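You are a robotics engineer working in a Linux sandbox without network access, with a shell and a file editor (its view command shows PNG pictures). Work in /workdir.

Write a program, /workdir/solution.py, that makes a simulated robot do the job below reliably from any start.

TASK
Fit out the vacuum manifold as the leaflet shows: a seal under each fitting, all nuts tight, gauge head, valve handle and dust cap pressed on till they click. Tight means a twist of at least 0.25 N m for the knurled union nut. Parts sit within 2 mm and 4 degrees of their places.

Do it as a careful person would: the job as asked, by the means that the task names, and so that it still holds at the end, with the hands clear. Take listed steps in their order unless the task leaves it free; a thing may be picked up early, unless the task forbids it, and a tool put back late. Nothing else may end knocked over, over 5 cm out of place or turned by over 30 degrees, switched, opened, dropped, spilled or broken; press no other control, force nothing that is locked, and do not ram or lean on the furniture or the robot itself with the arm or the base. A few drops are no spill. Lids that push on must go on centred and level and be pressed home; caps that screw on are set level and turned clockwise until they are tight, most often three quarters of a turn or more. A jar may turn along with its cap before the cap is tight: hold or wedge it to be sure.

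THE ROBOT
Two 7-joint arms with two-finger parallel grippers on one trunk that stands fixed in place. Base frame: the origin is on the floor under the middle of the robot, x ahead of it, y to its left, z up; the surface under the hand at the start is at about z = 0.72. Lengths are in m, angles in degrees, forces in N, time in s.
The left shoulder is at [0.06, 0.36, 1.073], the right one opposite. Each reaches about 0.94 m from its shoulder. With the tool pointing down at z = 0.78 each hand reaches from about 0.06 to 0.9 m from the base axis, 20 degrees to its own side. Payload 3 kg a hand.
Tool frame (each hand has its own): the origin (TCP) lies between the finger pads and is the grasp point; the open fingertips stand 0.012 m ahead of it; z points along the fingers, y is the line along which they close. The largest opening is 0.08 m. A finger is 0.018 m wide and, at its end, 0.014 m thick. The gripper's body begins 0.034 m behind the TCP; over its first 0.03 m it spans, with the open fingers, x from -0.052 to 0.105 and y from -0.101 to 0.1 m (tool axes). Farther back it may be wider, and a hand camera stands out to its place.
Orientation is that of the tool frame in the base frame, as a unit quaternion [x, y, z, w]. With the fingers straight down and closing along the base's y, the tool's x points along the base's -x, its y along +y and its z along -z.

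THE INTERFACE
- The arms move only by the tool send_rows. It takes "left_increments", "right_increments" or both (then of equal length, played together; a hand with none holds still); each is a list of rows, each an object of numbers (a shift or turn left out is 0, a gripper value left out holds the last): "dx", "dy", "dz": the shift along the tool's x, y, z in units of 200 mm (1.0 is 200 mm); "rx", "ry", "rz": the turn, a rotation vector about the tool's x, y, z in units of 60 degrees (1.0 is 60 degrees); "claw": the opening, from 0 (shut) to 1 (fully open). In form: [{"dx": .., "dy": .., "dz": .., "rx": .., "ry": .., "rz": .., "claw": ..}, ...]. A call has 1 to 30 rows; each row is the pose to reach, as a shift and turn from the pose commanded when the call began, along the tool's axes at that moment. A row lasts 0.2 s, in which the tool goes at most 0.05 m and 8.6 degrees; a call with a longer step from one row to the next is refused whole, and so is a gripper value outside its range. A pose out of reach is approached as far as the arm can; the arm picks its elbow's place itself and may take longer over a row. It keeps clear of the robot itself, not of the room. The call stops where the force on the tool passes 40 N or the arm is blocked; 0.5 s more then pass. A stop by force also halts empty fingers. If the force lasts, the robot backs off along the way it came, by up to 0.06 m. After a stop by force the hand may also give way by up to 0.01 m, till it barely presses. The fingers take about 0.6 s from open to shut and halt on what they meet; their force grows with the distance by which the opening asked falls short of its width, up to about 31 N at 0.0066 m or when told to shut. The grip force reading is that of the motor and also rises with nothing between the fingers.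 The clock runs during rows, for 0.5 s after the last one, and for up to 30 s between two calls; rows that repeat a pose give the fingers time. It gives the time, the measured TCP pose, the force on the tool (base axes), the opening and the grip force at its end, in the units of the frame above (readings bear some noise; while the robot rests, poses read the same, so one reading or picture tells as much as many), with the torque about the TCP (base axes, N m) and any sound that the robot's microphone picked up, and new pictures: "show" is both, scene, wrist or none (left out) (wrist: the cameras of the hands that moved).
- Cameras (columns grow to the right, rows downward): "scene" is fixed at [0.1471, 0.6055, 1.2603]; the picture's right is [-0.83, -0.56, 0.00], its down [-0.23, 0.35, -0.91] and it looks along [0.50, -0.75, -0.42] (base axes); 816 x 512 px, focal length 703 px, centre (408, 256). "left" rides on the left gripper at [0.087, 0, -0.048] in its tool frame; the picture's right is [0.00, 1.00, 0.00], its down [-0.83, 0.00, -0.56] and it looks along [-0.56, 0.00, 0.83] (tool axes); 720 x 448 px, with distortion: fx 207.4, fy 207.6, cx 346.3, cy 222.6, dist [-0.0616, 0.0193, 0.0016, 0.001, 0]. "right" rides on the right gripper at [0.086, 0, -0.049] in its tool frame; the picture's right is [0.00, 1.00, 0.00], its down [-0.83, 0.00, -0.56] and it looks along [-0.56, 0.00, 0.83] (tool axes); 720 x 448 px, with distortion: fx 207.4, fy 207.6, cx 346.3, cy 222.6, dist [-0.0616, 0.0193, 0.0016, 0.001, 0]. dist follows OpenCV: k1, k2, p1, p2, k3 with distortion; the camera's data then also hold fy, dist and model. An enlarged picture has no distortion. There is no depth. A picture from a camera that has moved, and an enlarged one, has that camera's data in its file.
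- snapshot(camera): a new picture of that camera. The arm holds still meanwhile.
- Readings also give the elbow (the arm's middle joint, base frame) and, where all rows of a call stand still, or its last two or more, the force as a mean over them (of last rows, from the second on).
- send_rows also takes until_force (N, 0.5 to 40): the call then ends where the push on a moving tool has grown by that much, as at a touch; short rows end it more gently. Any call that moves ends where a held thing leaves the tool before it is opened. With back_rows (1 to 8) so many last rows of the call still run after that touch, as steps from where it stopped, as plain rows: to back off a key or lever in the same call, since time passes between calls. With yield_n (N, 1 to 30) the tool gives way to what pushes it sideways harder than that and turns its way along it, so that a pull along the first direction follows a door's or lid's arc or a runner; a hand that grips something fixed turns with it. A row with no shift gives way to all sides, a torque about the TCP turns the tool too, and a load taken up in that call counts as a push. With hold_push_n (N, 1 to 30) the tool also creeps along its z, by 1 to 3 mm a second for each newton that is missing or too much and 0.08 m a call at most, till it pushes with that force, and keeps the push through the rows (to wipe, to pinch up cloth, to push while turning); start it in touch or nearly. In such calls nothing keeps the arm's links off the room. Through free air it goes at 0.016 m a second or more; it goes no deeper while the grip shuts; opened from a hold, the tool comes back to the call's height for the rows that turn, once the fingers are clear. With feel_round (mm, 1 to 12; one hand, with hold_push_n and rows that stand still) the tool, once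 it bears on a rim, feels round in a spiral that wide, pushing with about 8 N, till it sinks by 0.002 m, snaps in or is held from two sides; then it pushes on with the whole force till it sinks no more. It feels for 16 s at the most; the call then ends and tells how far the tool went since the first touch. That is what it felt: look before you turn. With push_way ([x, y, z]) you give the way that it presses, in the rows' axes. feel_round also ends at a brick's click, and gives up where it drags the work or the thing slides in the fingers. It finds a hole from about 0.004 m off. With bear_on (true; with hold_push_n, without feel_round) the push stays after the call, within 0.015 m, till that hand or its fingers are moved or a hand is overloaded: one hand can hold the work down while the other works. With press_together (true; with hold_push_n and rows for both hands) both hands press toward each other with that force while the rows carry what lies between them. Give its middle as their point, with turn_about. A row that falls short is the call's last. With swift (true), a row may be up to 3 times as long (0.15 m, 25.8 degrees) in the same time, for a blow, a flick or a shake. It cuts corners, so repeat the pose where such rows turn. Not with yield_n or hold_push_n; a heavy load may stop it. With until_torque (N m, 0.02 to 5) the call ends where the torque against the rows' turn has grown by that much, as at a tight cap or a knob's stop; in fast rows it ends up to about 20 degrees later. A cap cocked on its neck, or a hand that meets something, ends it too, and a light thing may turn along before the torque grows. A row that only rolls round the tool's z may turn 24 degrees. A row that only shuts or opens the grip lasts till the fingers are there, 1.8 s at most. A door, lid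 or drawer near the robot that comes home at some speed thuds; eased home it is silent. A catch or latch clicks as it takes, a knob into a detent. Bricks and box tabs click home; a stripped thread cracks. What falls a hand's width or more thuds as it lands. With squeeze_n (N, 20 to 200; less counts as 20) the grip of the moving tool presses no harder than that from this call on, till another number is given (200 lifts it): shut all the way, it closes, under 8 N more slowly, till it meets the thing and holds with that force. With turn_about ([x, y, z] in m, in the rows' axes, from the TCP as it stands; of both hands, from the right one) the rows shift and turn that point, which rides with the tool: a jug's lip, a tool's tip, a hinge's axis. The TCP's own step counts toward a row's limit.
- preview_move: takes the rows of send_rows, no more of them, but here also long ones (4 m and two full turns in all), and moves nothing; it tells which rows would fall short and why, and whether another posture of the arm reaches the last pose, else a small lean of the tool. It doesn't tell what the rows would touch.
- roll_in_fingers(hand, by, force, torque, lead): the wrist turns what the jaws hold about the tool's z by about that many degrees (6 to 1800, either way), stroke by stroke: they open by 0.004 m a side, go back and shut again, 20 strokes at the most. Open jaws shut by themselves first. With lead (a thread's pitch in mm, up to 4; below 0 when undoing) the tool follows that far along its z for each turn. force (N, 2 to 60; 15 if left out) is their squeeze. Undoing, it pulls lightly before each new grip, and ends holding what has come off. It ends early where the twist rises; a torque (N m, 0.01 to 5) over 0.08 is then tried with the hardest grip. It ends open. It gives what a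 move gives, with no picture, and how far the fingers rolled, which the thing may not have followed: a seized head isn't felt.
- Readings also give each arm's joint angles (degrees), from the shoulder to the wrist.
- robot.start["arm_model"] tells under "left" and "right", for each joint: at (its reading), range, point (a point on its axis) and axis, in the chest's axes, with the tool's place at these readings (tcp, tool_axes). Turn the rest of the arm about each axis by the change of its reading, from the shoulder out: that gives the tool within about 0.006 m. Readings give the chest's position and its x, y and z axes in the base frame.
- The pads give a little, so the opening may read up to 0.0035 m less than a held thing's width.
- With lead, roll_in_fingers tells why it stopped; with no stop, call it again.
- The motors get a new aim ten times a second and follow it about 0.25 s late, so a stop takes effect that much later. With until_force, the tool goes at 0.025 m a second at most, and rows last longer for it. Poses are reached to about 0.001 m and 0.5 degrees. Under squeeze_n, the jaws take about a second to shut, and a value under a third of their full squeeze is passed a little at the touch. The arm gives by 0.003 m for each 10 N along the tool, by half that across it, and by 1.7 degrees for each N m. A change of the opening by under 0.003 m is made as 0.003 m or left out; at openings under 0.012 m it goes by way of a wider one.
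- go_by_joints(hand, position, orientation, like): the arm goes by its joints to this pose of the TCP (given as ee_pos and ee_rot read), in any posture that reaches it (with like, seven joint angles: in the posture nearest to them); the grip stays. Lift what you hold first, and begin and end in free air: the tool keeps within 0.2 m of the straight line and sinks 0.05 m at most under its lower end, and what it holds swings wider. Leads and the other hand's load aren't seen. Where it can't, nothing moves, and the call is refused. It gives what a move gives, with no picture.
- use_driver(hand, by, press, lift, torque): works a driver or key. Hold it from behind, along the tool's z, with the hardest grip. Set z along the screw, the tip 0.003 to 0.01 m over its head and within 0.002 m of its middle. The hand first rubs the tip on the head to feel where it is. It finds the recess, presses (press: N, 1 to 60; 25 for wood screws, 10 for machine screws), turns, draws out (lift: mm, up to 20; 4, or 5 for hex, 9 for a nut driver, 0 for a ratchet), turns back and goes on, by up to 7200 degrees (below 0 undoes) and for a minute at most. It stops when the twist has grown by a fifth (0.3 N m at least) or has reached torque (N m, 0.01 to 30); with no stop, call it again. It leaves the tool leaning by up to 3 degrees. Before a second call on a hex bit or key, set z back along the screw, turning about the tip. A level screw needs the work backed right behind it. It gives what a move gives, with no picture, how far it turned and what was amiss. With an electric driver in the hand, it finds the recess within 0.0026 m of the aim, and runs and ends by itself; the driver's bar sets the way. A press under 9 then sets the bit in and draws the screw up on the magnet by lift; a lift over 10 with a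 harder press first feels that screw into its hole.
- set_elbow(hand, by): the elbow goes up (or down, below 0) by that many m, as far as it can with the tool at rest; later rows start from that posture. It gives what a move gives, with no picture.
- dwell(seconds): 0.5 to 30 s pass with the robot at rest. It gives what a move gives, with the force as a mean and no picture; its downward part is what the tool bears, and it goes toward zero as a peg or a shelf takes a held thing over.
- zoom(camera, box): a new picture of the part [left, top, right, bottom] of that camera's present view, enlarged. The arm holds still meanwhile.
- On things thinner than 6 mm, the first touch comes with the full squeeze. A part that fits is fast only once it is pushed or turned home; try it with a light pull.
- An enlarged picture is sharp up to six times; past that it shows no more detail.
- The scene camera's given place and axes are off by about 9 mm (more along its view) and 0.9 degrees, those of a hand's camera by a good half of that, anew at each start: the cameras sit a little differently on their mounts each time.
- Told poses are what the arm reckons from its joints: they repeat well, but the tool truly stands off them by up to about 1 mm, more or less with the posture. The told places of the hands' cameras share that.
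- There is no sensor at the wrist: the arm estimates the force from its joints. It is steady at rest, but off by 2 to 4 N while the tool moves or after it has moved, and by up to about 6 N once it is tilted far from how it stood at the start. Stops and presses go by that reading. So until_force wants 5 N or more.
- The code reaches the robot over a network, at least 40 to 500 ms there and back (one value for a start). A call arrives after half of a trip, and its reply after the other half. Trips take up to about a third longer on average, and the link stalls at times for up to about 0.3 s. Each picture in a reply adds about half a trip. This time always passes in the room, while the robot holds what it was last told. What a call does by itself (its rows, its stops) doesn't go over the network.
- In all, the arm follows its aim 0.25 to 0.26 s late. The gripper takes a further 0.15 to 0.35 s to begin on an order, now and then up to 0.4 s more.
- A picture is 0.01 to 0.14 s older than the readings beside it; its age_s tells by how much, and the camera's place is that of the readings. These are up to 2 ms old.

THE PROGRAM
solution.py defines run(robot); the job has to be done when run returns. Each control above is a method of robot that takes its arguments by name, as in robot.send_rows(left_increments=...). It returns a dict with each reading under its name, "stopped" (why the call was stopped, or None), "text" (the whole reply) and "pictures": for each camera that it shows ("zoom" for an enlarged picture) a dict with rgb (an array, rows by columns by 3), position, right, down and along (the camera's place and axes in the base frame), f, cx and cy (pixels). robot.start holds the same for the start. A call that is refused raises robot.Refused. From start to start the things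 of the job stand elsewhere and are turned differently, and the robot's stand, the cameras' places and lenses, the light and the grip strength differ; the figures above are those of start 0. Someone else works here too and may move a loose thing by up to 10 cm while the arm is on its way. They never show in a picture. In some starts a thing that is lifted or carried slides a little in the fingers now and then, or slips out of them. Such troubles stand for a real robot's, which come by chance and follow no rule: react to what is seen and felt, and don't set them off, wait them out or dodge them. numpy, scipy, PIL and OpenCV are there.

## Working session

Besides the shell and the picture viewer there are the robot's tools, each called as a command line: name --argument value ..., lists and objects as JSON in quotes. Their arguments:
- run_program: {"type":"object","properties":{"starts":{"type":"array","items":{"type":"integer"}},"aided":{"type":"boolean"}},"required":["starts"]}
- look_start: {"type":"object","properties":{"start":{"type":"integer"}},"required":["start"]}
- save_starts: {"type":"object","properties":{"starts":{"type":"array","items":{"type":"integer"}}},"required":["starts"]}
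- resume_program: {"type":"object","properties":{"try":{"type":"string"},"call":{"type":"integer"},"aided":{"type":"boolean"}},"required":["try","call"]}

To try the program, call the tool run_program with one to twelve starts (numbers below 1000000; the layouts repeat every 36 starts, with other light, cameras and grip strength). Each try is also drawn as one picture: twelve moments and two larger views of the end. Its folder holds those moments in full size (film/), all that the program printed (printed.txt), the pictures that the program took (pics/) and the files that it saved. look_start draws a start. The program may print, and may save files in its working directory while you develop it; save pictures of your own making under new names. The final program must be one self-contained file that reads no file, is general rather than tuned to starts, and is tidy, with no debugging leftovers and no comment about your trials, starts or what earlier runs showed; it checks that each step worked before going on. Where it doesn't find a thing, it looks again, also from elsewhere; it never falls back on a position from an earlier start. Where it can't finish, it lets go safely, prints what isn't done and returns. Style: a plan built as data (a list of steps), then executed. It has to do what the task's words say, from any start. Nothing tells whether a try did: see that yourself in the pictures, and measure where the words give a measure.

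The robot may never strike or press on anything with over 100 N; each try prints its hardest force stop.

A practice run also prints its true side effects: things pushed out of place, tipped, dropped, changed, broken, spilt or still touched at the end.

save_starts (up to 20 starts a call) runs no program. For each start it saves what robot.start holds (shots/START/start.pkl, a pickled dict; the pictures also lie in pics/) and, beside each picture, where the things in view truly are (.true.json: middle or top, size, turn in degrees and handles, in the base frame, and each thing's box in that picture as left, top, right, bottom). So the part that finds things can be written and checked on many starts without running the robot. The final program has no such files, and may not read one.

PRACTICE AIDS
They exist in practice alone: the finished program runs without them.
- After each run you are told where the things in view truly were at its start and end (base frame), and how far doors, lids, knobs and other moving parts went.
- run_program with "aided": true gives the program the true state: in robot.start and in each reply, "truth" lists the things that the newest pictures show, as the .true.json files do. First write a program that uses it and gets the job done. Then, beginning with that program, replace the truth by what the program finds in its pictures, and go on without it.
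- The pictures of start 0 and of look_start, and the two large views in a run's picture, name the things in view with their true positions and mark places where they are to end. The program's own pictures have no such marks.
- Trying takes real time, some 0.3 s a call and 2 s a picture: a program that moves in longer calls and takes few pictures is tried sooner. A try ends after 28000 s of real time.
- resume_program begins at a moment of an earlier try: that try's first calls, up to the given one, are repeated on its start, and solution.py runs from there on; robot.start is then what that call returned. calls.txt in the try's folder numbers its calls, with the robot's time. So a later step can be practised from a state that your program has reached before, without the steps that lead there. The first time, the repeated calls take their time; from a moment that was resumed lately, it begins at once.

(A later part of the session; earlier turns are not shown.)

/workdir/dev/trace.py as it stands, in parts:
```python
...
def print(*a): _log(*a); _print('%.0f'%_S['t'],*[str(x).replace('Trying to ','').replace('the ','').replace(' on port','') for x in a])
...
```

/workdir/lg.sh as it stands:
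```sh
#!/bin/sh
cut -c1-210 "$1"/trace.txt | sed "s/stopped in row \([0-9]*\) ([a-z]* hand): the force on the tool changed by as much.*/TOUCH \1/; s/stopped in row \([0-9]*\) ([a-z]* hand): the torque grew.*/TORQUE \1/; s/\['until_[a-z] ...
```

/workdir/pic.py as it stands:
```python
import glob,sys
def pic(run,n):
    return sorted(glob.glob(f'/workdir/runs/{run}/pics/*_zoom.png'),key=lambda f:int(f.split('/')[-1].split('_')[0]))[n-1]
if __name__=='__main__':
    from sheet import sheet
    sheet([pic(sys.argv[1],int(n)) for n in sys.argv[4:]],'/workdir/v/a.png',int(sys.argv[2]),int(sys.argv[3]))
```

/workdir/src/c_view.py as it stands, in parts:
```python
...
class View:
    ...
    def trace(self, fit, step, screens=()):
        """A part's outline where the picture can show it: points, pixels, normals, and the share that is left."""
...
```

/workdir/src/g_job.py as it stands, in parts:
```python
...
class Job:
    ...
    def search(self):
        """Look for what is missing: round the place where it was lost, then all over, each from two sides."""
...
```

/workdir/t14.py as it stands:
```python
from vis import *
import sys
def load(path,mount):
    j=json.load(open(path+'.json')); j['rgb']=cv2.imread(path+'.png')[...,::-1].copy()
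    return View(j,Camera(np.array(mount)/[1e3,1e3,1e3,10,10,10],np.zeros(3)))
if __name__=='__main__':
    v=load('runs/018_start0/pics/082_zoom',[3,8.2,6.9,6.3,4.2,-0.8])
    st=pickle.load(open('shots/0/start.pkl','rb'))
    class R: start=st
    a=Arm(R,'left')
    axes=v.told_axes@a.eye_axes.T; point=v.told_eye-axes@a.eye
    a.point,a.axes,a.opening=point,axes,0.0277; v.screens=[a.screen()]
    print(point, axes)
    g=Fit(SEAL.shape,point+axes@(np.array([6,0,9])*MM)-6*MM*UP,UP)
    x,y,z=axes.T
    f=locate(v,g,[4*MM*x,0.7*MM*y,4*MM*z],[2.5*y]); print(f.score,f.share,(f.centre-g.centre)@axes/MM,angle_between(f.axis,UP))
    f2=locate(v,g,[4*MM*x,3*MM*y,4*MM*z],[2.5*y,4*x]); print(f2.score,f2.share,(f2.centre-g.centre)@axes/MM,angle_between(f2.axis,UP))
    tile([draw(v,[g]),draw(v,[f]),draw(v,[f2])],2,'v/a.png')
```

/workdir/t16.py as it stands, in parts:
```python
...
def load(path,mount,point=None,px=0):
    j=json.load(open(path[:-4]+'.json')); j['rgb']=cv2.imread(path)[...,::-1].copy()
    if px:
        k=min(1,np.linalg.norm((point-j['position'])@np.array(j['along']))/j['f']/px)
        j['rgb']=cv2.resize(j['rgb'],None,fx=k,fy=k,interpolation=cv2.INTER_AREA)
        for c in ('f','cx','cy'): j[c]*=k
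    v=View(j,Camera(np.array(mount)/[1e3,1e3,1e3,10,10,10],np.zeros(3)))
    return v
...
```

View /workdir/v/b.png

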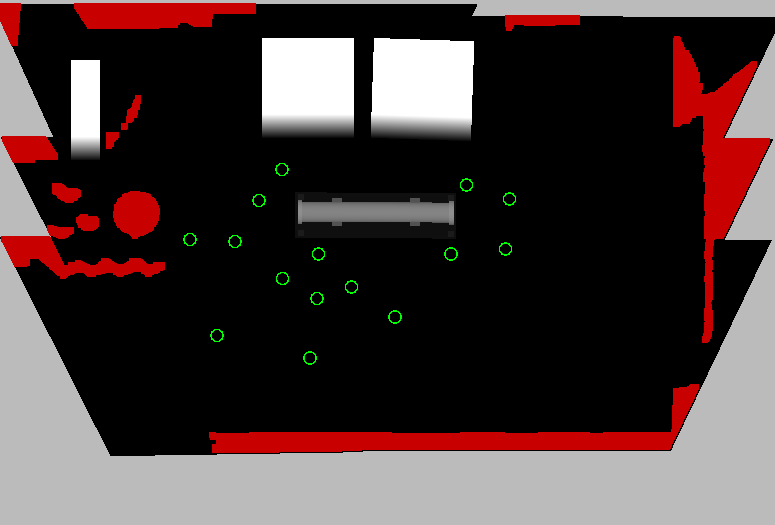

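View /workdir/runs/026_start66/film.png

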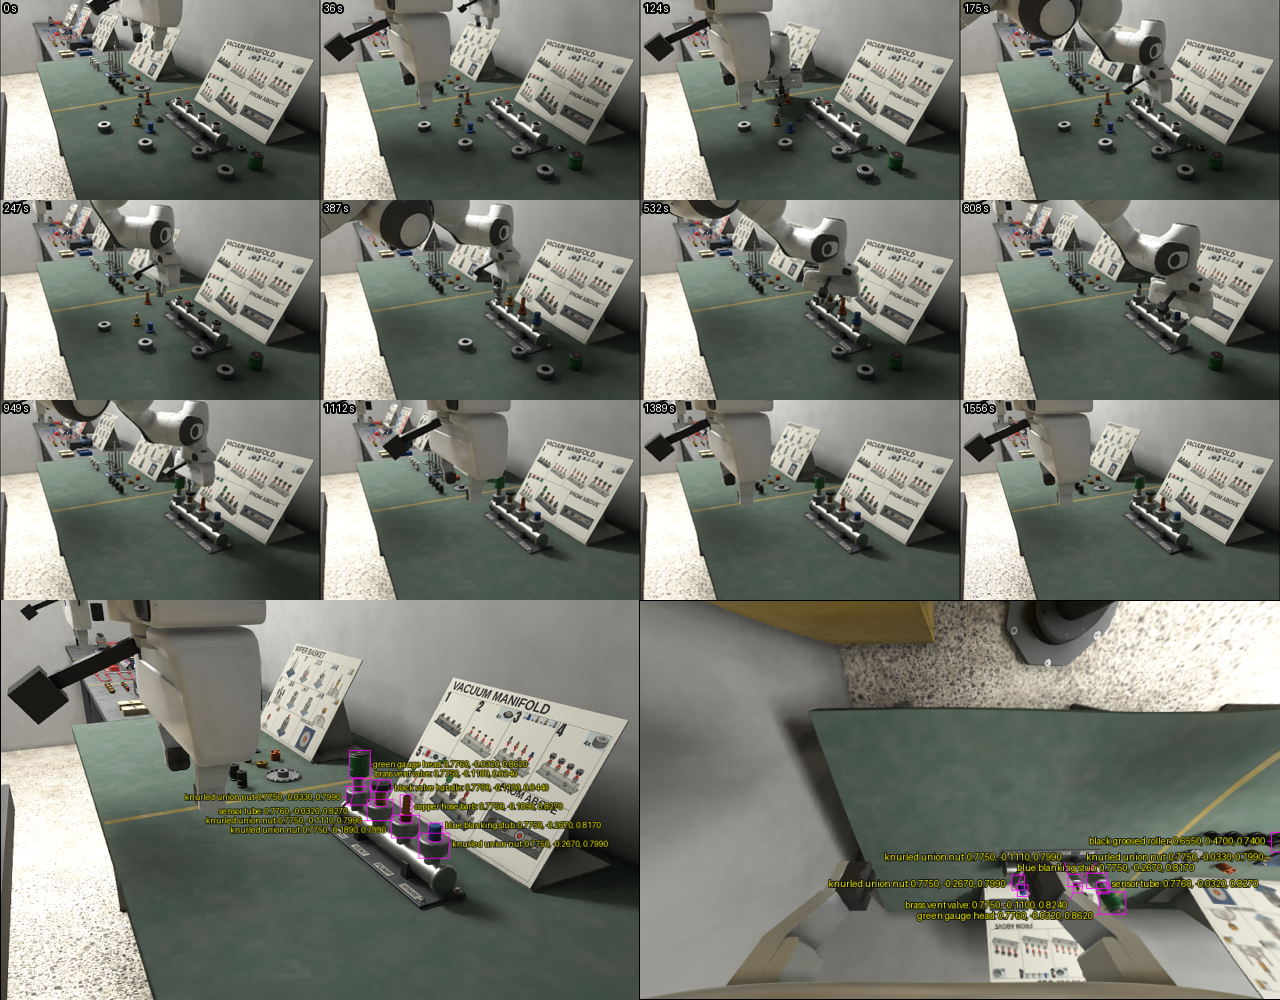

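```bash
cd /workdir && F='recheck\|set_elbow\|go_by_joints\|wound'; echo == 70; ./lg.sh runs/026_start70 | grep -v "$F" | awk '$1>205 && $1<345' | cut -c1-150 | head -50; echo == 44;  ./lg.sh runs/026_start44 | grep -v "$F" | awk '$1>235 && $1<470' | cut -c1-150 | head -50; echo == 53; ./lg.sh runs/026_start53 | grep -v "$F" | awk '$1>915 && $1<990' | cut -c1-150; echo == 63;  ./lg.sh runs/026_start63 | grep -v "$F" | awk '$1>930 && $1<1005' | cut -c1-150
```

```text
== 70
 207.3 send r n1 z 735.5 yaw 30 e [0.2 -0. 0.1] f [0.8 0.4 1.2] tz 0.06 w 28.7 
 214.2 load #26 0.57 sh 0.91 moved [-0.2 -0.7 0.5] turn 0.5 err [1.3 -1.5 0.3] tilt 0
 214.2 pile #27 0.60 sh 0.92 [-0.6 0.1 0. ] seat z 808.0
 218.2 send r n5 z 810.7 yaw 20 e [0.9 0.2 6.7] f [0.6 0.3 -1. ] tz 0.03 w 28.7 TOUCH 5
 219.4 send r n1 z 810.5 yaw 20 e [0. -0.1 -0.2] f [0.2 0.3 -1.1] tz -0.02 w 39.8 
 220.4 confirm #28 0.63 sh 0.95 [-0.5 0.2 -0.1] tilt 0.3 err [0.9 -0.7 -0.1] tilt 0
 220.4 STEP set the seal on port VENT call 107
 236.8 carry seal [605. 120. 720.] ax [0. 0. 1.] r y10 l5 c0.2 > r y10 l5 c0.3 held [0. 0. 9.] call 113
 243.1 inspect #30 ['0.60', '0.63'] (([606.5, 118.6, 720. ]), 0) err [0.5 -1.4 0. ] tilt 0
 249.4 send r n1 z 734.5 yaw 10 e [-0.6 -0.3 -0.5] f [0.5 -1.1 -2.2] tz 0.06 w 28.4 
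 256.4 load #31 0.50 sh 0.90 moved [-0.7 -0.6 -0.3] turn -0.3 err [0.7 -1.5 0.1] tilt 1
 256.4 pile #32 0.58 sh 0.89 [0.1 0. 0. ] seat z 806.2
 262.1 send r n5 z 809.4 yaw 10 e [-0. 0.3 7.2] f [1.5 -1.6 0.9] tz 0.12 w 28.4 TOUCH 4
 263.0 load #33 0.46 sh 0.89 moved [0.6 -0.3 -0.3] turn -0.2 err [0.6 -1.8 0.3] tilt 1
 263.0 pile #34 0.56 sh 0.86 [-0.3 -0.2 0. ] seat z 805.9
 269.5 send r n5 z 809.8 yaw 10 e [1.1 -0.3 7.9] f [0.5 -0.1 -1. ] tz 0.16 w 28.4 TOUCH 5
 270.4 load #35 0.49 sh 0.89 moved [-0.1 0.3 0.3] turn 0.4 err [0.6 -1.4 0.4] tilt 1
 270.4 pile #36 0.55 sh 0.80 [-0.3 -0.1 0. ] seat z 806.2
 277.0 send r n5 z 809.7 yaw 10 e [0.9 0.4 7.5] f [0.3 -1.6 -0.2] tz 0.12 w 28.3 TOUCH 5
 277.9 load #37 0.50 sh 0.89 moved [-0.5 -0.1 -0.7] turn -0.3 err [0.7 -1. 0.1] tilt 1
 277.9 pile #38 0.56 sh 0.82 [-0.2 -0. 0. ] seat z 805.5
 281.6 send r n5 z 809.8 yaw 10 e [0.5 -0. 8.3] f [-0.1 0.2 1.1] tz 0.13 w 28.3 TOUCH 4
 282.4 load #39 0.49 sh 0.89 moved [0.3 -0.3 0.6] turn 0.4 err [0.4 -1.8 0.1] tilt 1
 282.4 pile #40 0.54 sh 0.83 [-0.3 -0.2 0. ] seat z 806.1
 288.4 send r n5 z 809.7 yaw 10 e [0.3 0.2 7.6] f [-0.3 0.9 -1.7] tz 0.01 w 28.3 TOUCH 5
 289.2 load #41 0.49 sh 0.89 moved [0.3 0.3 0.3] turn -0.2 err [0.1 -1.2 -0.1] tilt 1
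 289.2 pile #42 0.56 sh 0.84 [-0.4 -0.2 0. ] seat z 806.4
 295.3 send r n5 z 809.5 yaw 10 e [0.3 0.4 7.1] f [0.6 0.7 0.8] tz -0.06 w 28.3 TOUCH 5
 296.1 Trying to set the seal on port VENT: the seal does not go on.
 304.5 send r n16 z 733.8 yaw 10 e [-0.5 -0.7 5.4] f [0.8 -2.2 0.8] tz 0.20 w 27.9 TOUCH 16
 305.8 send r n1 z 733.9 yaw 10 e [-0.2 -0.4 0.1] f [1. -0.5 0.8] tz 0.08 w 39.9 
 306.6 STEP set the seal on port VENT call 182
 323.9 carry seal [700. 118.1 720. ] ax [0. 0. 1.] r y30 l5 c0.4 > r y10 l5 c0.2 held [-3. 0. 9.] call 188
 330.3 inspect #44 ['0.62', '0.63'] (([700.5, 117.1, 720. ]), 0) err [0.5 -0.9 0. ] tilt 0
 333.4 send r n1 z 734.3 yaw 30 e [-0.2 0. -0.4] f [1.7 -1. 0.3] tz 0.08 w 28.3 
 340.1 load #45 0.44 sh 0.89 moved [-0.6 -0.7 -0.6] turn -1.5 err [1. -1.6 0.2] tilt 2
 340.1 pile #46 0.58 sh 0.93 [-0.2 -0.2 0. ] seat z 805.8
== 44
 235.3 carry sensor tube [677. -179. 720.] ax [0. 0. 1.] r y0 l0 c0.0 > ASIDE r y0 l0 c1.5 held [0. 0. 3.] call 136
 243.9 inspect #39 ['0.52', '0.66'] (([677.8, -180. , 718.9]), 0) err [0.9 -0. -1.1] tilt 0
 249.8 send r n1 z 749.0 yaw 0 e [0.3 0.7 0.1] f [-0.2 0.8 0. ] tz 0.11 w 18.2 
 257.5 send r n16 z 748.9 yaw -0 e [1.3 0.7 4.9] f [-1.1 -0.3 0. ] tz 0.01 w 18.2 TOUCH 16
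 258.7 send r n1 z 749.3 yaw -0 e [-1.1 -0.4 0.4] f [-1.2 -0.2 -0.1] tz -0.05 w 29.3 
 259.5 carry sensor tube [625. -130. 720.] ax [0. 0. 1.] NONE call 148
 291.0 carry union nut [727.9 -48.9 720. ] ax [0. 0. 1.] r y0 l0 c0.0 > ASIDE r y0 l0 c1.5 held [0. 0. 3.6] call 152
 299.4 inspect #41 ['0.62', '0.25', '0.66'] (([727.6, -48.5, 720. ]), 0) err [-0.4 0.5 0.4] tilt 0
 305.0 send r n1 z 734.8 yaw 0 e [0.4 0.1 -0.2] f [-0.4 -0.1 -0.5] tz -0.08 w 44.8 
 312.4 send r n16 z 734.7 yaw -0 e [1. 0.3 5.7] f [0. 0.4 0.2] tz -0.11 w 44.8 TOUCH 16
 313.7 send r n1 z 734.7 yaw -0 e [0. 0. 0.] f [0.1 0.5 -0.1] tz -0.10 w 55.9 
 314.5 STEP set the seal on port SPARE call 164
 318.6 carry seal [896.6 -109.1 720. ] ax [0. 0. 1.] NONE call 167
 318.6 carry sensor tube [625. -130. 720.] ax [0. 0. 1.] NONE call 167
 318.6 Trying to set the seal on port SPARE: no hand gets at the seal.
 318.6 STEP set the seal on port SPARE call 167
 350.4 recognised ['plainly'] 
 357.3 recognised ['plainly'] 
 391.6 recognised ['plainly'] 
 436.5 recognised ['plainly'] 
 436.5 recognised ['upright', 'plainly', 'among_strangers'] 
 436.5 recognised [('seal', ([894.5, -109.3, 720. ]), ([0., 0., 1.]), '0.44', 'err [-1.5 0.7 0. ] tilt 0')]
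 436.5 searched; missing pic 62
 454.1 carry seal [894.5 -109.3 720. ] ax [0. 0. 1.] NONE call 215
 454.1 carry sensor tube [625. -130. 720.] ax [0. 0. 1.] r y0 l28 c1.1 > r y0 l28 c3.1 held [4.2 0. 16.9] call 216
== 53
 919.5 carry gauge head [659.1 -328.7 720. ] ax [0. 0. 1.] r y0 l0 c0.0 > r y0 l-0 c0.0 held [0. 0. 6.6] call 594
 922.6 inspect #94 ['0.67', '0.15', '0.72'] (([660.3, -327.6, 720. ]), 0) err [-0.7 1.4 0.4] tilt 0
 927.3 send r n1 z 748.6 yaw 0 e [-0.2 -0.6 -0.4] f [0.5 0.2 0.2] tz 0.16 w 37.2 
 935.0 load #95 0.60 sh 0.82 moved [-0.6 0.9 -0.4] turn 0.2 err [-1.2 1.3 0.5] tilt 0
 935.0 pile #96 0.30 sh 0.89 [-0.6 0.1 0. ] seat z 873.5
 942.0 send r n7 z 878.4 yaw -0 e [1.3 -0.1 8.9] f [-0.3 -1. -0.2] tz 0.32 w 37.2 TOUCH 6
 943.3 send r n1 z 877.6 yaw -0 e [-0.5 -0.2 -0.8] f [-0.7 -1.8 -2.1] tz 0.30 w 48.4 
 944.1 confirm #97 0.69 sh 1.00 [0.6 -0.4 5.9] tilt 0.5 err [-0.6 1.2 0.6] tilt 1
 944.1 Trying to set the gauge head on port GAUGE: the gauge head sits askew on port GAUGE.
 944.1 STEP set the gauge head on port GAUGE call 613
 946.4 carry gauge head [774.6 -31.7 851.2] ax [-0. -0. 1.] r y0 l0 c0.0 > r y0 l-0 c0.0 held [0. 0. 6.6] call 616
 948.7 inspect #99 ['0.66', '0.19', '0.71'] (([774.1, -31.7, 851.2]), 1) err [-1.1 1.1 0.6] tilt 1
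 953.4 send r n1 z 880.5 yaw 0 e [0.1 0.1 0.3] f [-0.3 -0.3 0. ] tz 0.08 w 37.2 
 956.6 load #100 0.32 sh 0.83 moved [0.2 1.2 -0.3] turn -0.4 err [-1.7 2.4 0.9] tilt 1
 956.6 pile #101 0.34 sh 0.86 [-0.6 0.3 0. ] seat z 874.3
 962.5 send r n7 z 875.4 yaw 0 e [0.1 0.7 5.1] f [0.4 -0.7 6.1] tz 0.17 w 37.2 
 964.0 send r n1 z 875.3 yaw 0 e [0.1 0.7 5. ] f [-0.7 -0.4 0.8] tz 0.17 w 48.4 
 964.9 confirm #102 0.70 sh 1.00 [0.5 0.1 0.5] tilt 1.2 err [-1.6 1.7 0.2] tilt 1
 964.9 STEP press home the gauge head on port GAUGE call 632
 974.4 send r n28 z 896.1 yaw 0 e [0.6 -0.6 27. ] f [-1.4 -1.5 3.4] tz 0.33 w 0.0 TOUCH 24
 975.8 send r n1 z 924.2 yaw 0 e [0.1 0.4 -0.9] f [-0.4 0.9 -0.5] tz 0.14 w 49.6 
 975.8 STEP set the valve handle on port VENT call 637
 986.5 carry valve handle [690.3 225.7 720. ] ax [0. 0. 1.] l y70 l0 c0.7 > ASIDE l y0 l0 c1.5 held [0. 0. 7.] call 642
== 63
 937.1 carry valve handle [655.7 111. 720. ] ax [0. 0. 1.] l y-20 l0 c0.0 > l y-40 l-0 c0.1 held [0. 0. 7.] call 619
 940.7 inspect #107 ['0.10', '0.07', '0.11'] None err [-56.7 -9.4 -1.9] tilt 0
 940.7 Trying to set the valve handle on port VENT: the valve handle is not where it was.
 940.7 STEP set the valve handle on port VENT call 621
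 942.3 send l n1 z 802.4 yaw -20 e [0.3 0.2 0.4] f [0.1 -1.6 -0.1] tz 0.02 w 45.1 
 945.4 recognised ['plainly'] [('valve handle', ([622.7, -171.3, 741.5]), ([1. , -0.2, 0. ]), '0.39', 'err [-109.9 -306.6 14.5] tilt 0')]
 945.4 searched; missing pic 108
 966.0 carry valve handle [622.7 -171.3 741.5] ax [1. -0.2 0. ] l y-10 l36 c1.5 > ASIDE l y-30 l36 c10.5 held [-2.2 0. 8.4] call 630
 972.5 inspect #110 ['0.07', '0.09', '0.09'] None err [-115.5 -315.5 13.4] tilt 0
 972.5 Trying to set the valve handle on port VENT: the valve handle is not where it was.
 972.5 STEP set the valve handle on port VENT call 632
 974.0 send l n1 z 824.7 yaw -9 e [-0.6 -0.3 0.1] f [0.7 -0.7 -2.4] tz 0.02 w 45.1 
 984.1 recognised ['plainly'] [('valve handle', ([738.3, 136.3, 720. ]), ([0., 0., 1.]), '0.50', 'err [-1.7 2.3 0.5] tilt 0')]
 984.1 searched; missing pic 111
 998.4 carry valve handle [738.3 136.3 720. ] ax [0. 0. 1.] l y-10 l0 c0.0 > l y-70 l-0 c0.1 held [0. 0. 7.] call 640
1002.1 send l n10 z 761.5 yaw -10 e [1.7 -0.1 2.5] f [0.4 0. 0.5] tz -0.02 w 45.1 
1002.1 inspect #113 ['0.41', '0.22', '0.41'] (([739.2, 135.2, 720. ]), 0) err [-0.8 1.2 0.5] tilt 0
```

```bash
cd /workdir && python3 - <<'E'
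import pickle,glob,numpy as np
for f in sorted(glob.glob('runs/02[56]*/bench.pkl'))+sorted(glob.glob('runs/019*/bench.pkl')):
    b=pickle.load(open(f,'rb')); h=b['fixed']-0.72; P=b['P']; c=P.mean(0)
    row=h[int((c[0]+0.2-0.15)*1000)]>0.1; ys=np.flatnonzero(np.diff(row.astype(int)))/1000-0.95-c[1]
    ys=ys[np.abs(ys)<0.45]
    feet=[]
    for dy in (-0.15,0,0.15):
        col=h[int((c[0]+0.06-0.15)*1000):,int((c[1]+dy+0.95)*1000)]; feet.append(np.argmax(col>0.002)+60)
    print(f[5:-10],c[:2].round(3),(ys*1000).round(),feet)
E
```

```text
025_start10 [ 0.675 -0.151] [-184.  236.] [np.int64(131), np.int64(134), np.int64(138)]
025_start19 [ 0.725 -0.202] [-79. 263.] [np.int64(160), np.int64(148), np.int64(136)]
025_start21 [ 0.674 -0.15 ] [-197.  222.] [np.int64(125), np.int64(129), np.int64(133)]
025_start4 [ 0.775 -0.151] [-146.  274.] [np.int64(396), np.int64(108), np.int64(112)]
025_start6 [ 0.675 -0.15 ] [-292.  133.] [np.int64(133), np.int64(111), np.int64(487)]
025_start7 [ 0.726 -0.149] [-313.  110.] [np.int64(135), np.int64(131), np.int64(453)]
025_start8 [ 0.825 -0.149] [-236.  182.] [np.int64(124), np.int64(131), np.int64(138)]
025_start9 [ 0.675 -0.151] [-187.  233.] [np.int64(140), np.int64(143), np.int64(146)]
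026_start44 [ 0.825 -0.149] [-237.  184.] [np.int64(121), np.int64(129), np.int64(138)]
026_start47 [ 0.676 -0.249] [-190.  233.] [np.int64(110), np.int64(127), np.int64(144)]
026_start50 [ 0.675 -0.151] [-311.  118.] [np.int64(108), np.int64(87), np.int64(503)]
026_start53 [ 0.773 -0.148] [-154.  266.] [np.int64(121), np.int64(117), np.int64(112)]
026_start59 [ 0.675 -0.25 ] [-167.  259.] [np.int64(130), np.int64(119), np.int64(107)]
026_start60 [ 0.774 -0.25 ] [-190.   81.] [np.int64(147), np.int64(152), np.int64(156)]
026_start62 [ 0.725 -0.15 ] [-190.  230.] [np.int64(70), np.int64(73), np.int64(77)]
026_start63 [ 0.674 -0.148] [-290.  133.] [np.int64(132), np.int64(129), np.int64(510)]
026_start64 [ 0.676 -0.149] [-187.  229.] [np.int64(123), np.int64(121), np.int64(120)]
026_start65 [ 0.676 -0.15 ] [-216.  207.] [np.int64(128), np.int64(139), np.int64(150)]
026_start66 [ 0.776 -0.151] [-193.    8.   42.  227.] [np.int64(144), np.int64(149), np.int64(149)]
026_start70 [ 0.826 -0.151] [-163.  259.] [np.int64(133), np.int64(129), np.int64(126)]
019_start12 [ 0.675 -0.149] [-226.  193.] [np.int64(120), np.int64(113), np.int64(105)]
019_start13 [ 0.726 -0.149] [-105.  314.] [np.int64(60), np.int64(120), np.int64(108)]
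019_start15 [ 0.725 -0.151] [-123.  295.] [np.int64(60), np.int64(125), np.int64(109)]
019_start16 [ 0.675 -0.15 ] [-129.  283.] [np.int64(60), np.int64(128), np.int64(128)]
019_start18 [ 0.674 -0.15 ] [-266.  156.] [np.int64(130), np.int64(127), np.int64(124)]
019_start19 [ 0.725 -0.202] [-87. 262.] [np.int64(159), np.int64(147), np.int64(135)]
019_start20 [ 0.725 -0.148] [-202.  216.] [np.int64(131), np.int64(124), np.int64(118)]
019_start21 [ 0.674 -0.15 ] [-201.  222.] [np.int64(124), np.int64(128), np.int64(133)]
019_start22 [ 0.674 -0.148] [-219.  201.] [np.int64(147), np.int64(132), np.int64(117)]
019_start25 [ 0.674 -0.149] [-277.  150.] [np.int64(134), np.int64(134), np.int64(134)]
019_start31 [ 0.775 -0.15 ] [-111.   10.  116.  286.] [np.int64(60), np.int64(148), np.int64(148)]
019_start8 [ 0.825 -0.149] [-236.  184.] [np.int64(123), np.int64(130), np.int64(137)]
```

```bash
cd /workdir && python3 pic.py 026_start60 3 500 3 4 9 && python3 - <<'E'
import glob,re,collections,numpy as np
d=collections.defaultdict(list)
for f in glob.glob('runs/02[56]*/trace.txt'):
    L=[l for l in open(f) if not re.search('elbow|joints|wound',l)]; kind=None
    for i,l in enumerate(L):
        m=re.search(r'STEP set the (.*) on port',l)
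        if m: kind=m[1]
        m=re.search(r'seat z ([\d.]+)',l)
        if m:
            zs=[];j=i+1
            while j<len(L) and ' send ' in L[j]: zs.append(float(re.search(r' z ([\d.]+)',L[j])[1])); j+=1
            zs=[z for z in zs if z<float(m[1])+14]
            if zs: d[kind].append((round(zs[-1]-float(m[1]),1),'confirm' in L[j],f[9:-10]))
for k,v in d.items():
    ok=np.array([x[0] for x in v if x[1]]); print(k,len(ok),np.percentile(ok,[0,10,50,90,97,100]).round(1),'refused',[(x[0],x[2][5:]) for x in v if not x[1]])
E
```

```text
seal 79 [0.1 0.6 1.8 2.5 2.8 2.9] refused [(3.0, '50'), (3.0, '50'), (3.1, '50'), (3.5, '50'), (3.2, '50'), (-0.1, '21'), (-0.6, '62'), (4.3, '6'), (3.2, '6'), (3.5, '6'), (4.7, '6'), (4.4, '6'), (5.0, '6'), (4.0, '6'), (3.4, '6'), (4.2, '6'), (4.9, '6'), (4.6, '6'), (-0.4, '44'), (3.0, '63'), (3.2, '70'), (3.9, '70'), (3.5, '70'), (4.3, '70'), (3.6, '70'), (3.1, '70'), (3.7, '70'), (3.0, '70'), (3.6, '70'), (3.2, '70'), (3.0, '70'), (3.2, '70'), (3.9, '70'), (3.1, '53'), (2.1, '53')]
sensor tube 19 [-4.3 -0.8 -0.3  0.1  0.2  0.3] refused []
vent valve 19 [-1.1 -0.9 -0.4  0.3  0.4  0.5] refused []
hose barb 19 [-1.  -0.8 -0.1  0.3  0.4  0.4] refused []
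blanking stub 19 [-1.9 -0.5 -0.2  0.2  0.4  0.5] refused []
union nut 76 [-1.  -0.2  0.2  1.3  1.8  2.1] refused []
gauge head 20 [-0.4 -0.1  0.4  3.3  3.7  4.1] refused []
valve handle 19 [-1.6 -1.2 -0.8 -0.1 -0.1  0. ] refused [(7.1, '62'), (6.7, '4')]
dust cap 18 [-0.8 -0.4  0.1  0.4  0.9  1.3] refused []
```

View /workdir/v/a.png

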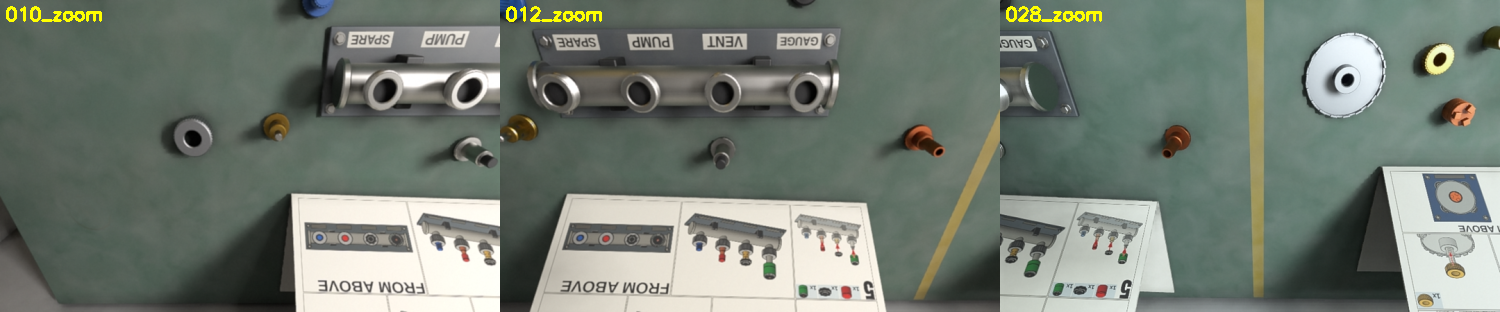

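```bash
cd /workdir && ./lg.sh runs/025_start6 | grep -v 'recheck\|set_elbow\|joints\|wound' | awk '$1>95 && $1<330' | cut -c1-130 | head -70; cat t22.py | head -30; grep -n "def load" -A8 t14.py
```

```text
 100.8 carry seal [479.8 153.9 720. ] ax [0. 0. 1.] l y0 l0 c0.0 > l y0 l-0 c0.0 held [0. 0. 9.] call 44
 104.5 send l n10 z 757.8 yaw 0 e [1.9 -1.5 1.8] f [1.1 0.7 0.5] tz -0.02 w 40.0 
 104.5 inspect #19 ['0.71', '0.71'] (([479.5, 153.9, 720. ]), 0) err [0.5 -1.1 0. ] tilt 0
 108.6 send l n1 z 734.9 yaw 0 e [-0. 0.3 -0.1] f [-0.2 0. 0.8] tz -0.15 w 28.8 
 115.3 load #20 0.55 sh 0.87 moved [0.1 -0.7 -0.2] turn 0.1 err [0.3 -1.1 0.5] tilt 1
 115.3 pile #21 0.53 sh 0.92 [-0.5 -0.4 0. ] seat z 806.7
 119.3 send l n5 z 808.1 yaw -0 e [-0.1 -0.1 5.4] f [0.9 -0.1 1.9] tz -0.01 w 28.8 TOUCH 5
 120.6 send l n1 z 808.1 yaw -0 e [0.1 0.3 0. ] f [-0.3 -0.5 0.7] tz -0.06 w 39.8 
 121.5 confirm #22 0.70 sh 1.00 [-0.7 -0.6 -0.1] tilt 0.2 err [0.3 -1. -0.1] tilt 0
 121.5 STEP set the seal on port VENT call 61
 129.7 carry seal [679.5 60.8 720. ] ax [0. 0. 1.] r y50 l0 c0.1 > r y0 l-0 c0.0 held [0. 0. 9.] call 65
 135.9 inspect #24 ['0.67', '0.71'] (([679. , 61.8, 720. ]), 0) err [1. -0.2 0. ] tilt 0
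 139.2 send r n1 z 734.8 yaw 50 e [0.3 -0.2 -0.2] f [0.2 0.6 0.8] tz 0.29 w 28.5 
 146.2 load #25 0.52 sh 0.89 moved [0.9 -0.9 -0.7] turn 0.3 err [-0.5 -1.1 0.9] tilt 1
 146.2 pile #26 0.49 sh 0.79 [0.5 -0.1 0. ] seat z 806.1
 152.5 send r n5 z 810.4 yaw -0 e [0.6 0.8 8.3] f [0.5 0. -0.5] tz 0.14 w 28.5 TOUCH 4
 153.3 load #27 0.58 sh 0.89 moved [-1.1 0.1 0. ] turn -3.8 err [0.6 -1. 0.9] tilt 4
 153.3 pile #28 0.51 sh 0.77 [0.3 -0.1 0. ] seat z 806.1
 157.5 send r n5 z 808.8 yaw -0 e [0.3 -0.1 6.7] f [0.4 0.8 0.4] tz 0.11 w 28.5 TOUCH 5
 158.8 send r n1 z 808.7 yaw -0 e [0. 0.1 -0.1] f [0.6 0.9 -0.1] tz 0.08 w 40.5 
 159.7 confirm #29 0.71 sh 1.00 [0.3 -0.2 0.5] tilt 0.2 err [0.8 -0.6 0.5] tilt 0
 159.7 STEP set the seal on port PUMP call 90
 163.7 carry seal [543.5 -9.4 720. ] ax [0. 0. 1.] r y20 l0 c0.0 > r y0 l-0 c0.0 held [0. 0. 9.] call 94
 167.4 inspect #31 ['0.70', '0.71'] (([543.2, -11.1, 720. ]), 0) err [0.2 -1.1 0. ] tilt 0
 174.1 send r n1 z 734.9 yaw 20 e [0.3 0.1 -0.1] f [0.2 1.1 0.3] tz 0.08 w 27.8 
 180.7 load #32 0.54 sh 0.88 moved [1. -1.1 -0.7] turn 1.4 err [-0.4 -0.5 0.5] tilt 1
 180.7 pile #33 0.50 sh 0.79 [0.8 -0.1 0. ] seat z 806.3
 185.5 send r n5 z 809.5 yaw -0 e [0. 0. 7.2] f [1.1 0. -0.2] tz 0.15 w 27.8 TOUCH 5
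 186.3 load #34 0.54 sh 0.88 moved [-0.4 0.5 -0.2] turn -2.6 err [0.2 -1.4 0.3] tilt 4
 186.3 pile #35 0.50 sh 0.77 [1. -0.2 0. ] seat z 806.1
 192.5 send r n5 z 809.6 yaw 0 e [0.1 0.3 7.5] f [-0.5 1.3 -0.4] tz 0.04 w 27.8 TOUCH 5
 193.3 load #36 0.56 sh 0.87 moved [0.2 -0.4 -0.7] turn -0.1 err [-0. -1.1 0.5] tilt 1
 193.3 pile #37 0.51 sh 0.72 [0.9 -0.3 0. ] seat z 805.4
 198.0 send r n5 z 810.1 yaw 0 e [0.3 -0.3 8.7] f [-0.1 1.3 0.9] tz 0.15 w 27.8 TOUCH 4
 198.8 load #38 0.54 sh 0.87 moved [-0.2 1.6 0.9] turn -0.9 err [0. -0.7 0.6] tilt 1
 198.8 pile #39 0.53 sh 0.73 [0.7 -0.1 0. ] seat z 806.3
 205.2 send r n5 z 810.7 yaw -0 e [0.3 0.9 8.4] f [-0.2 0.7 -0.4] tz 0.04 w 27.8 TOUCH 5
 206.1 load #40 0.56 sh 0.88 moved [0.8 -1.3 -0.5] turn 1.1 err [-0.2 -0.2 0.8] tilt 1
 206.1 pile #41 0.50 sh 0.71 [0.6 0. 0. ] seat z 805.8
 209.9 send r n5 z 810.8 yaw -0 e [0.3 0. 9. ] f [-0.2 0.5 0.9] tz 0.10 w 27.8 TOUCH 4
 210.7 load #42 0.53 sh 0.87 moved [-1.2 0. 0.6] turn -1.0 err [0.8 -1.4 0. ] tilt 1
 210.7 pile #43 0.51 sh 0.77 [0.9 -0.2 0. ] seat z 806.4
 215.6 send r n5 z 808.8 yaw 0 e [0.7 0.3 6.4] f [0.4 1.5 -0.6] tz 0.09 w 27.8 TOUCH 5
 216.9 send r n1 z 808.8 yaw 0 e [-0.4 -0.2 0. ] f [0.1 1.2 -0.1] tz 0.09 w 39.8 
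 217.9 confirm #44 0.69 sh 1.00 [-0.2 -0.2 0.6] tilt 0.6 err [-0.1 -0.7 0.6] tilt 0
 217.9 STEP set the seal on port SPARE call 152
 221.5 carry seal [609. -225.9 720.6] ax [-0.1 0. 1. ] r y0 l0 c0.4 > r y0 l-0 c0.0 held [-3. 0. 9.] call 156
 225.7 inspect #46 ['0.44', '0.64'] (([608.8, -226.7, 720.4]), 1) err [-0.2 -0.7 0.4] tilt 0
 229.0 send r n1 z 735.3 yaw 0 e [0.2 -0.2 -0.1] f [0.9 1.2 -0.1] tz 0.25 w 27.8 
 233.3 load #47 0.55 sh 0.88 moved [0.2 -0.7 -0.8] turn 0.2 err [-0.3 -0.5 0.5] tilt 1
 233.3 pile #48 0.50 sh 0.79 [1.2 -0.1 0. ] seat z 806.1
 239.7 send r n5 z 810.1 yaw -0 e [0.5 -0. 8. ] f [0.9 2. 0.3] tz 0.09 w 27.8 TOUCH 4
 240.5 load #49 0.54 sh 0.88 moved [-0.1 -0.2 -0.2] turn -0.8 err [-0.4 -1.3 1.3] tilt 2
 240.5 pile #50 0.50 sh 0.76 [1.4 -0.1 0. ] seat z 805.9
 246.1 send r n5 z 809.3 yaw 0 e [-0.3 -0.2 7.4] f [0.7 0.4 -0.6] tz -0.02 w 27.8 TOUCH 5
 246.9 load #51 0.52 sh 0.88 moved [0.3 0.4 0.1] turn -1.0 err [-0.4 -0.3 1.2] tilt 2
 246.9 pile #52 0.52 sh 0.77 [1.2 0. 0. ] seat z 806.0
 253.5 send r n5 z 810.2 yaw 0 e [0. -0.3 8.2] f [0.6 0.7 1.2] tz -0.09 w 27.8 TOUCH 5
 254.4 load #53 0.54 sh 0.88 moved [0. -0.5 -0.2] turn -0.4 err [-0.7 -0.9 0.9] tilt 2
 254.4 pile #54 0.51 sh 0.73 [1.1 -0.3 0. ] seat z 805.8
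 260.6 send r n5 z 810.7 yaw -0 e [0.7 -0.8 8.9] f [0.9 2.1 -0.3] tz 0.18 w 27.8 TOUCH 4
 261.4 load #55 0.56 sh 0.88 moved [-0.6 0.3 0.3] turn 0.1 err [-0.5 -0.7 0.5] tilt 1
 261.4 pile #56 0.50 sh 0.71 [1.4 -0.3 0. ] seat z 806.2
 268.0 send r n5 z 810.8 yaw 0 e [0.3 -0.5 8.6] f [0. 0.2 0. ] tz -0.01 w 27.8 TOUCH 4
 268.9 load #57 0.54 sh 0.88 moved [0.4 0.3 -0.1] turn -0.3 err [-0.1 -1. 0.9] tilt 2
 268.9 pile #58 0.53 sh 0.74 [1.1 -0.1 0. ] seat z 806.1
 273.0 send r n5 z 808.7 yaw 0 e [0.4 -0.1 6.6] f [0.7 1.9 1.2] tz 0.09 w 27.8 TOUCH 5
 274.3 send r n1 z 809.0 yaw 0 e [-0.4 -0.7 0.3] f [0.5 1.5 0.3] tz 0.04 w 39.8 
 275.2 confirm #59 0.71 sh 1.00 [0.6 -0.1 0.6] tilt 0.3 err [0.3 -0.6 0.6] tilt 0
 275.2 STEP set the sensor tube on port GAUGE call 215
# survey benchmark on recorded pictures
from t18 import *
import os
note=Bench.note_leaflets
def survey_views(run):
    l=[x for x in open(f'runs/{run}/trace.txt') if ' survey [' in x][0]
    ms=[np.array([float(v) for v in s.split('])')[0].split(',')]) for s in l.split('array([')[1:]]
    vs=[load(pic(run,n)[:-4],ms[n>6]) for n in range(1,10)]
    tb=[np.median([v.logs(1.0)[::4,::4] for v in g],axis=(0,1,2)) for g in (vs[:6],vs[6:])]
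    for n,v in enumerate(vs): v.camera.table=tb[n>5]
    return vs
if __name__=='__main__':
  for run in sys.argv[1:]:
    vs=survey_views(run); P=pickle.load(open(f'runs/{run}/bench.pkl','rb'))['P']; t=time.time()
    b=Bench(P,vs); got=[]
    for _ in range(2): identify(b,vs,upright=True); got.append(len(b.loose()))
    T=truth(int(run.split('start')[1])%36); bad=[]
    for p in b.loose():
        e=min(apart(c,p.fit.base) for n,c,_ in T if K[n] is p.kind)
        if e>0.006: bad.append((p.kind.name,p.fit.base[:2].round(2),round(p.fit.score,2)))
    print(run,got,'low',[(p.kind.name.split()[-1],round(p.fit.score,2)) for p in b.loose() if p.fit.score<0.45],'BAD',bad,'%.0fs'%(time.time()-t),flush=True)
3:def load(path,mount):
4-    j=json.load(open(path+'.json')); j['rgb']=cv2.imread(path+'.png')[...,::-1].copy()
5-    return View(j,Camera(np.array(mount)/[1e3,1e3,1e3,10,10,10],np.zeros(3)))
6-if __name__=='__main__':
7-    v=load('runs/018_start0/pics/082_zoom',[3,8.2,6.9,6.3,4.2,-0.8])
8-    st=pickle.load(open('shots/0/start.pkl','rb'))
9-    class R: start=st
10-    a=Arm(R,'left')
11-    axes=v.told_axes@a.eye_axes.T; point=v.told_eye-axes@a.eye
```

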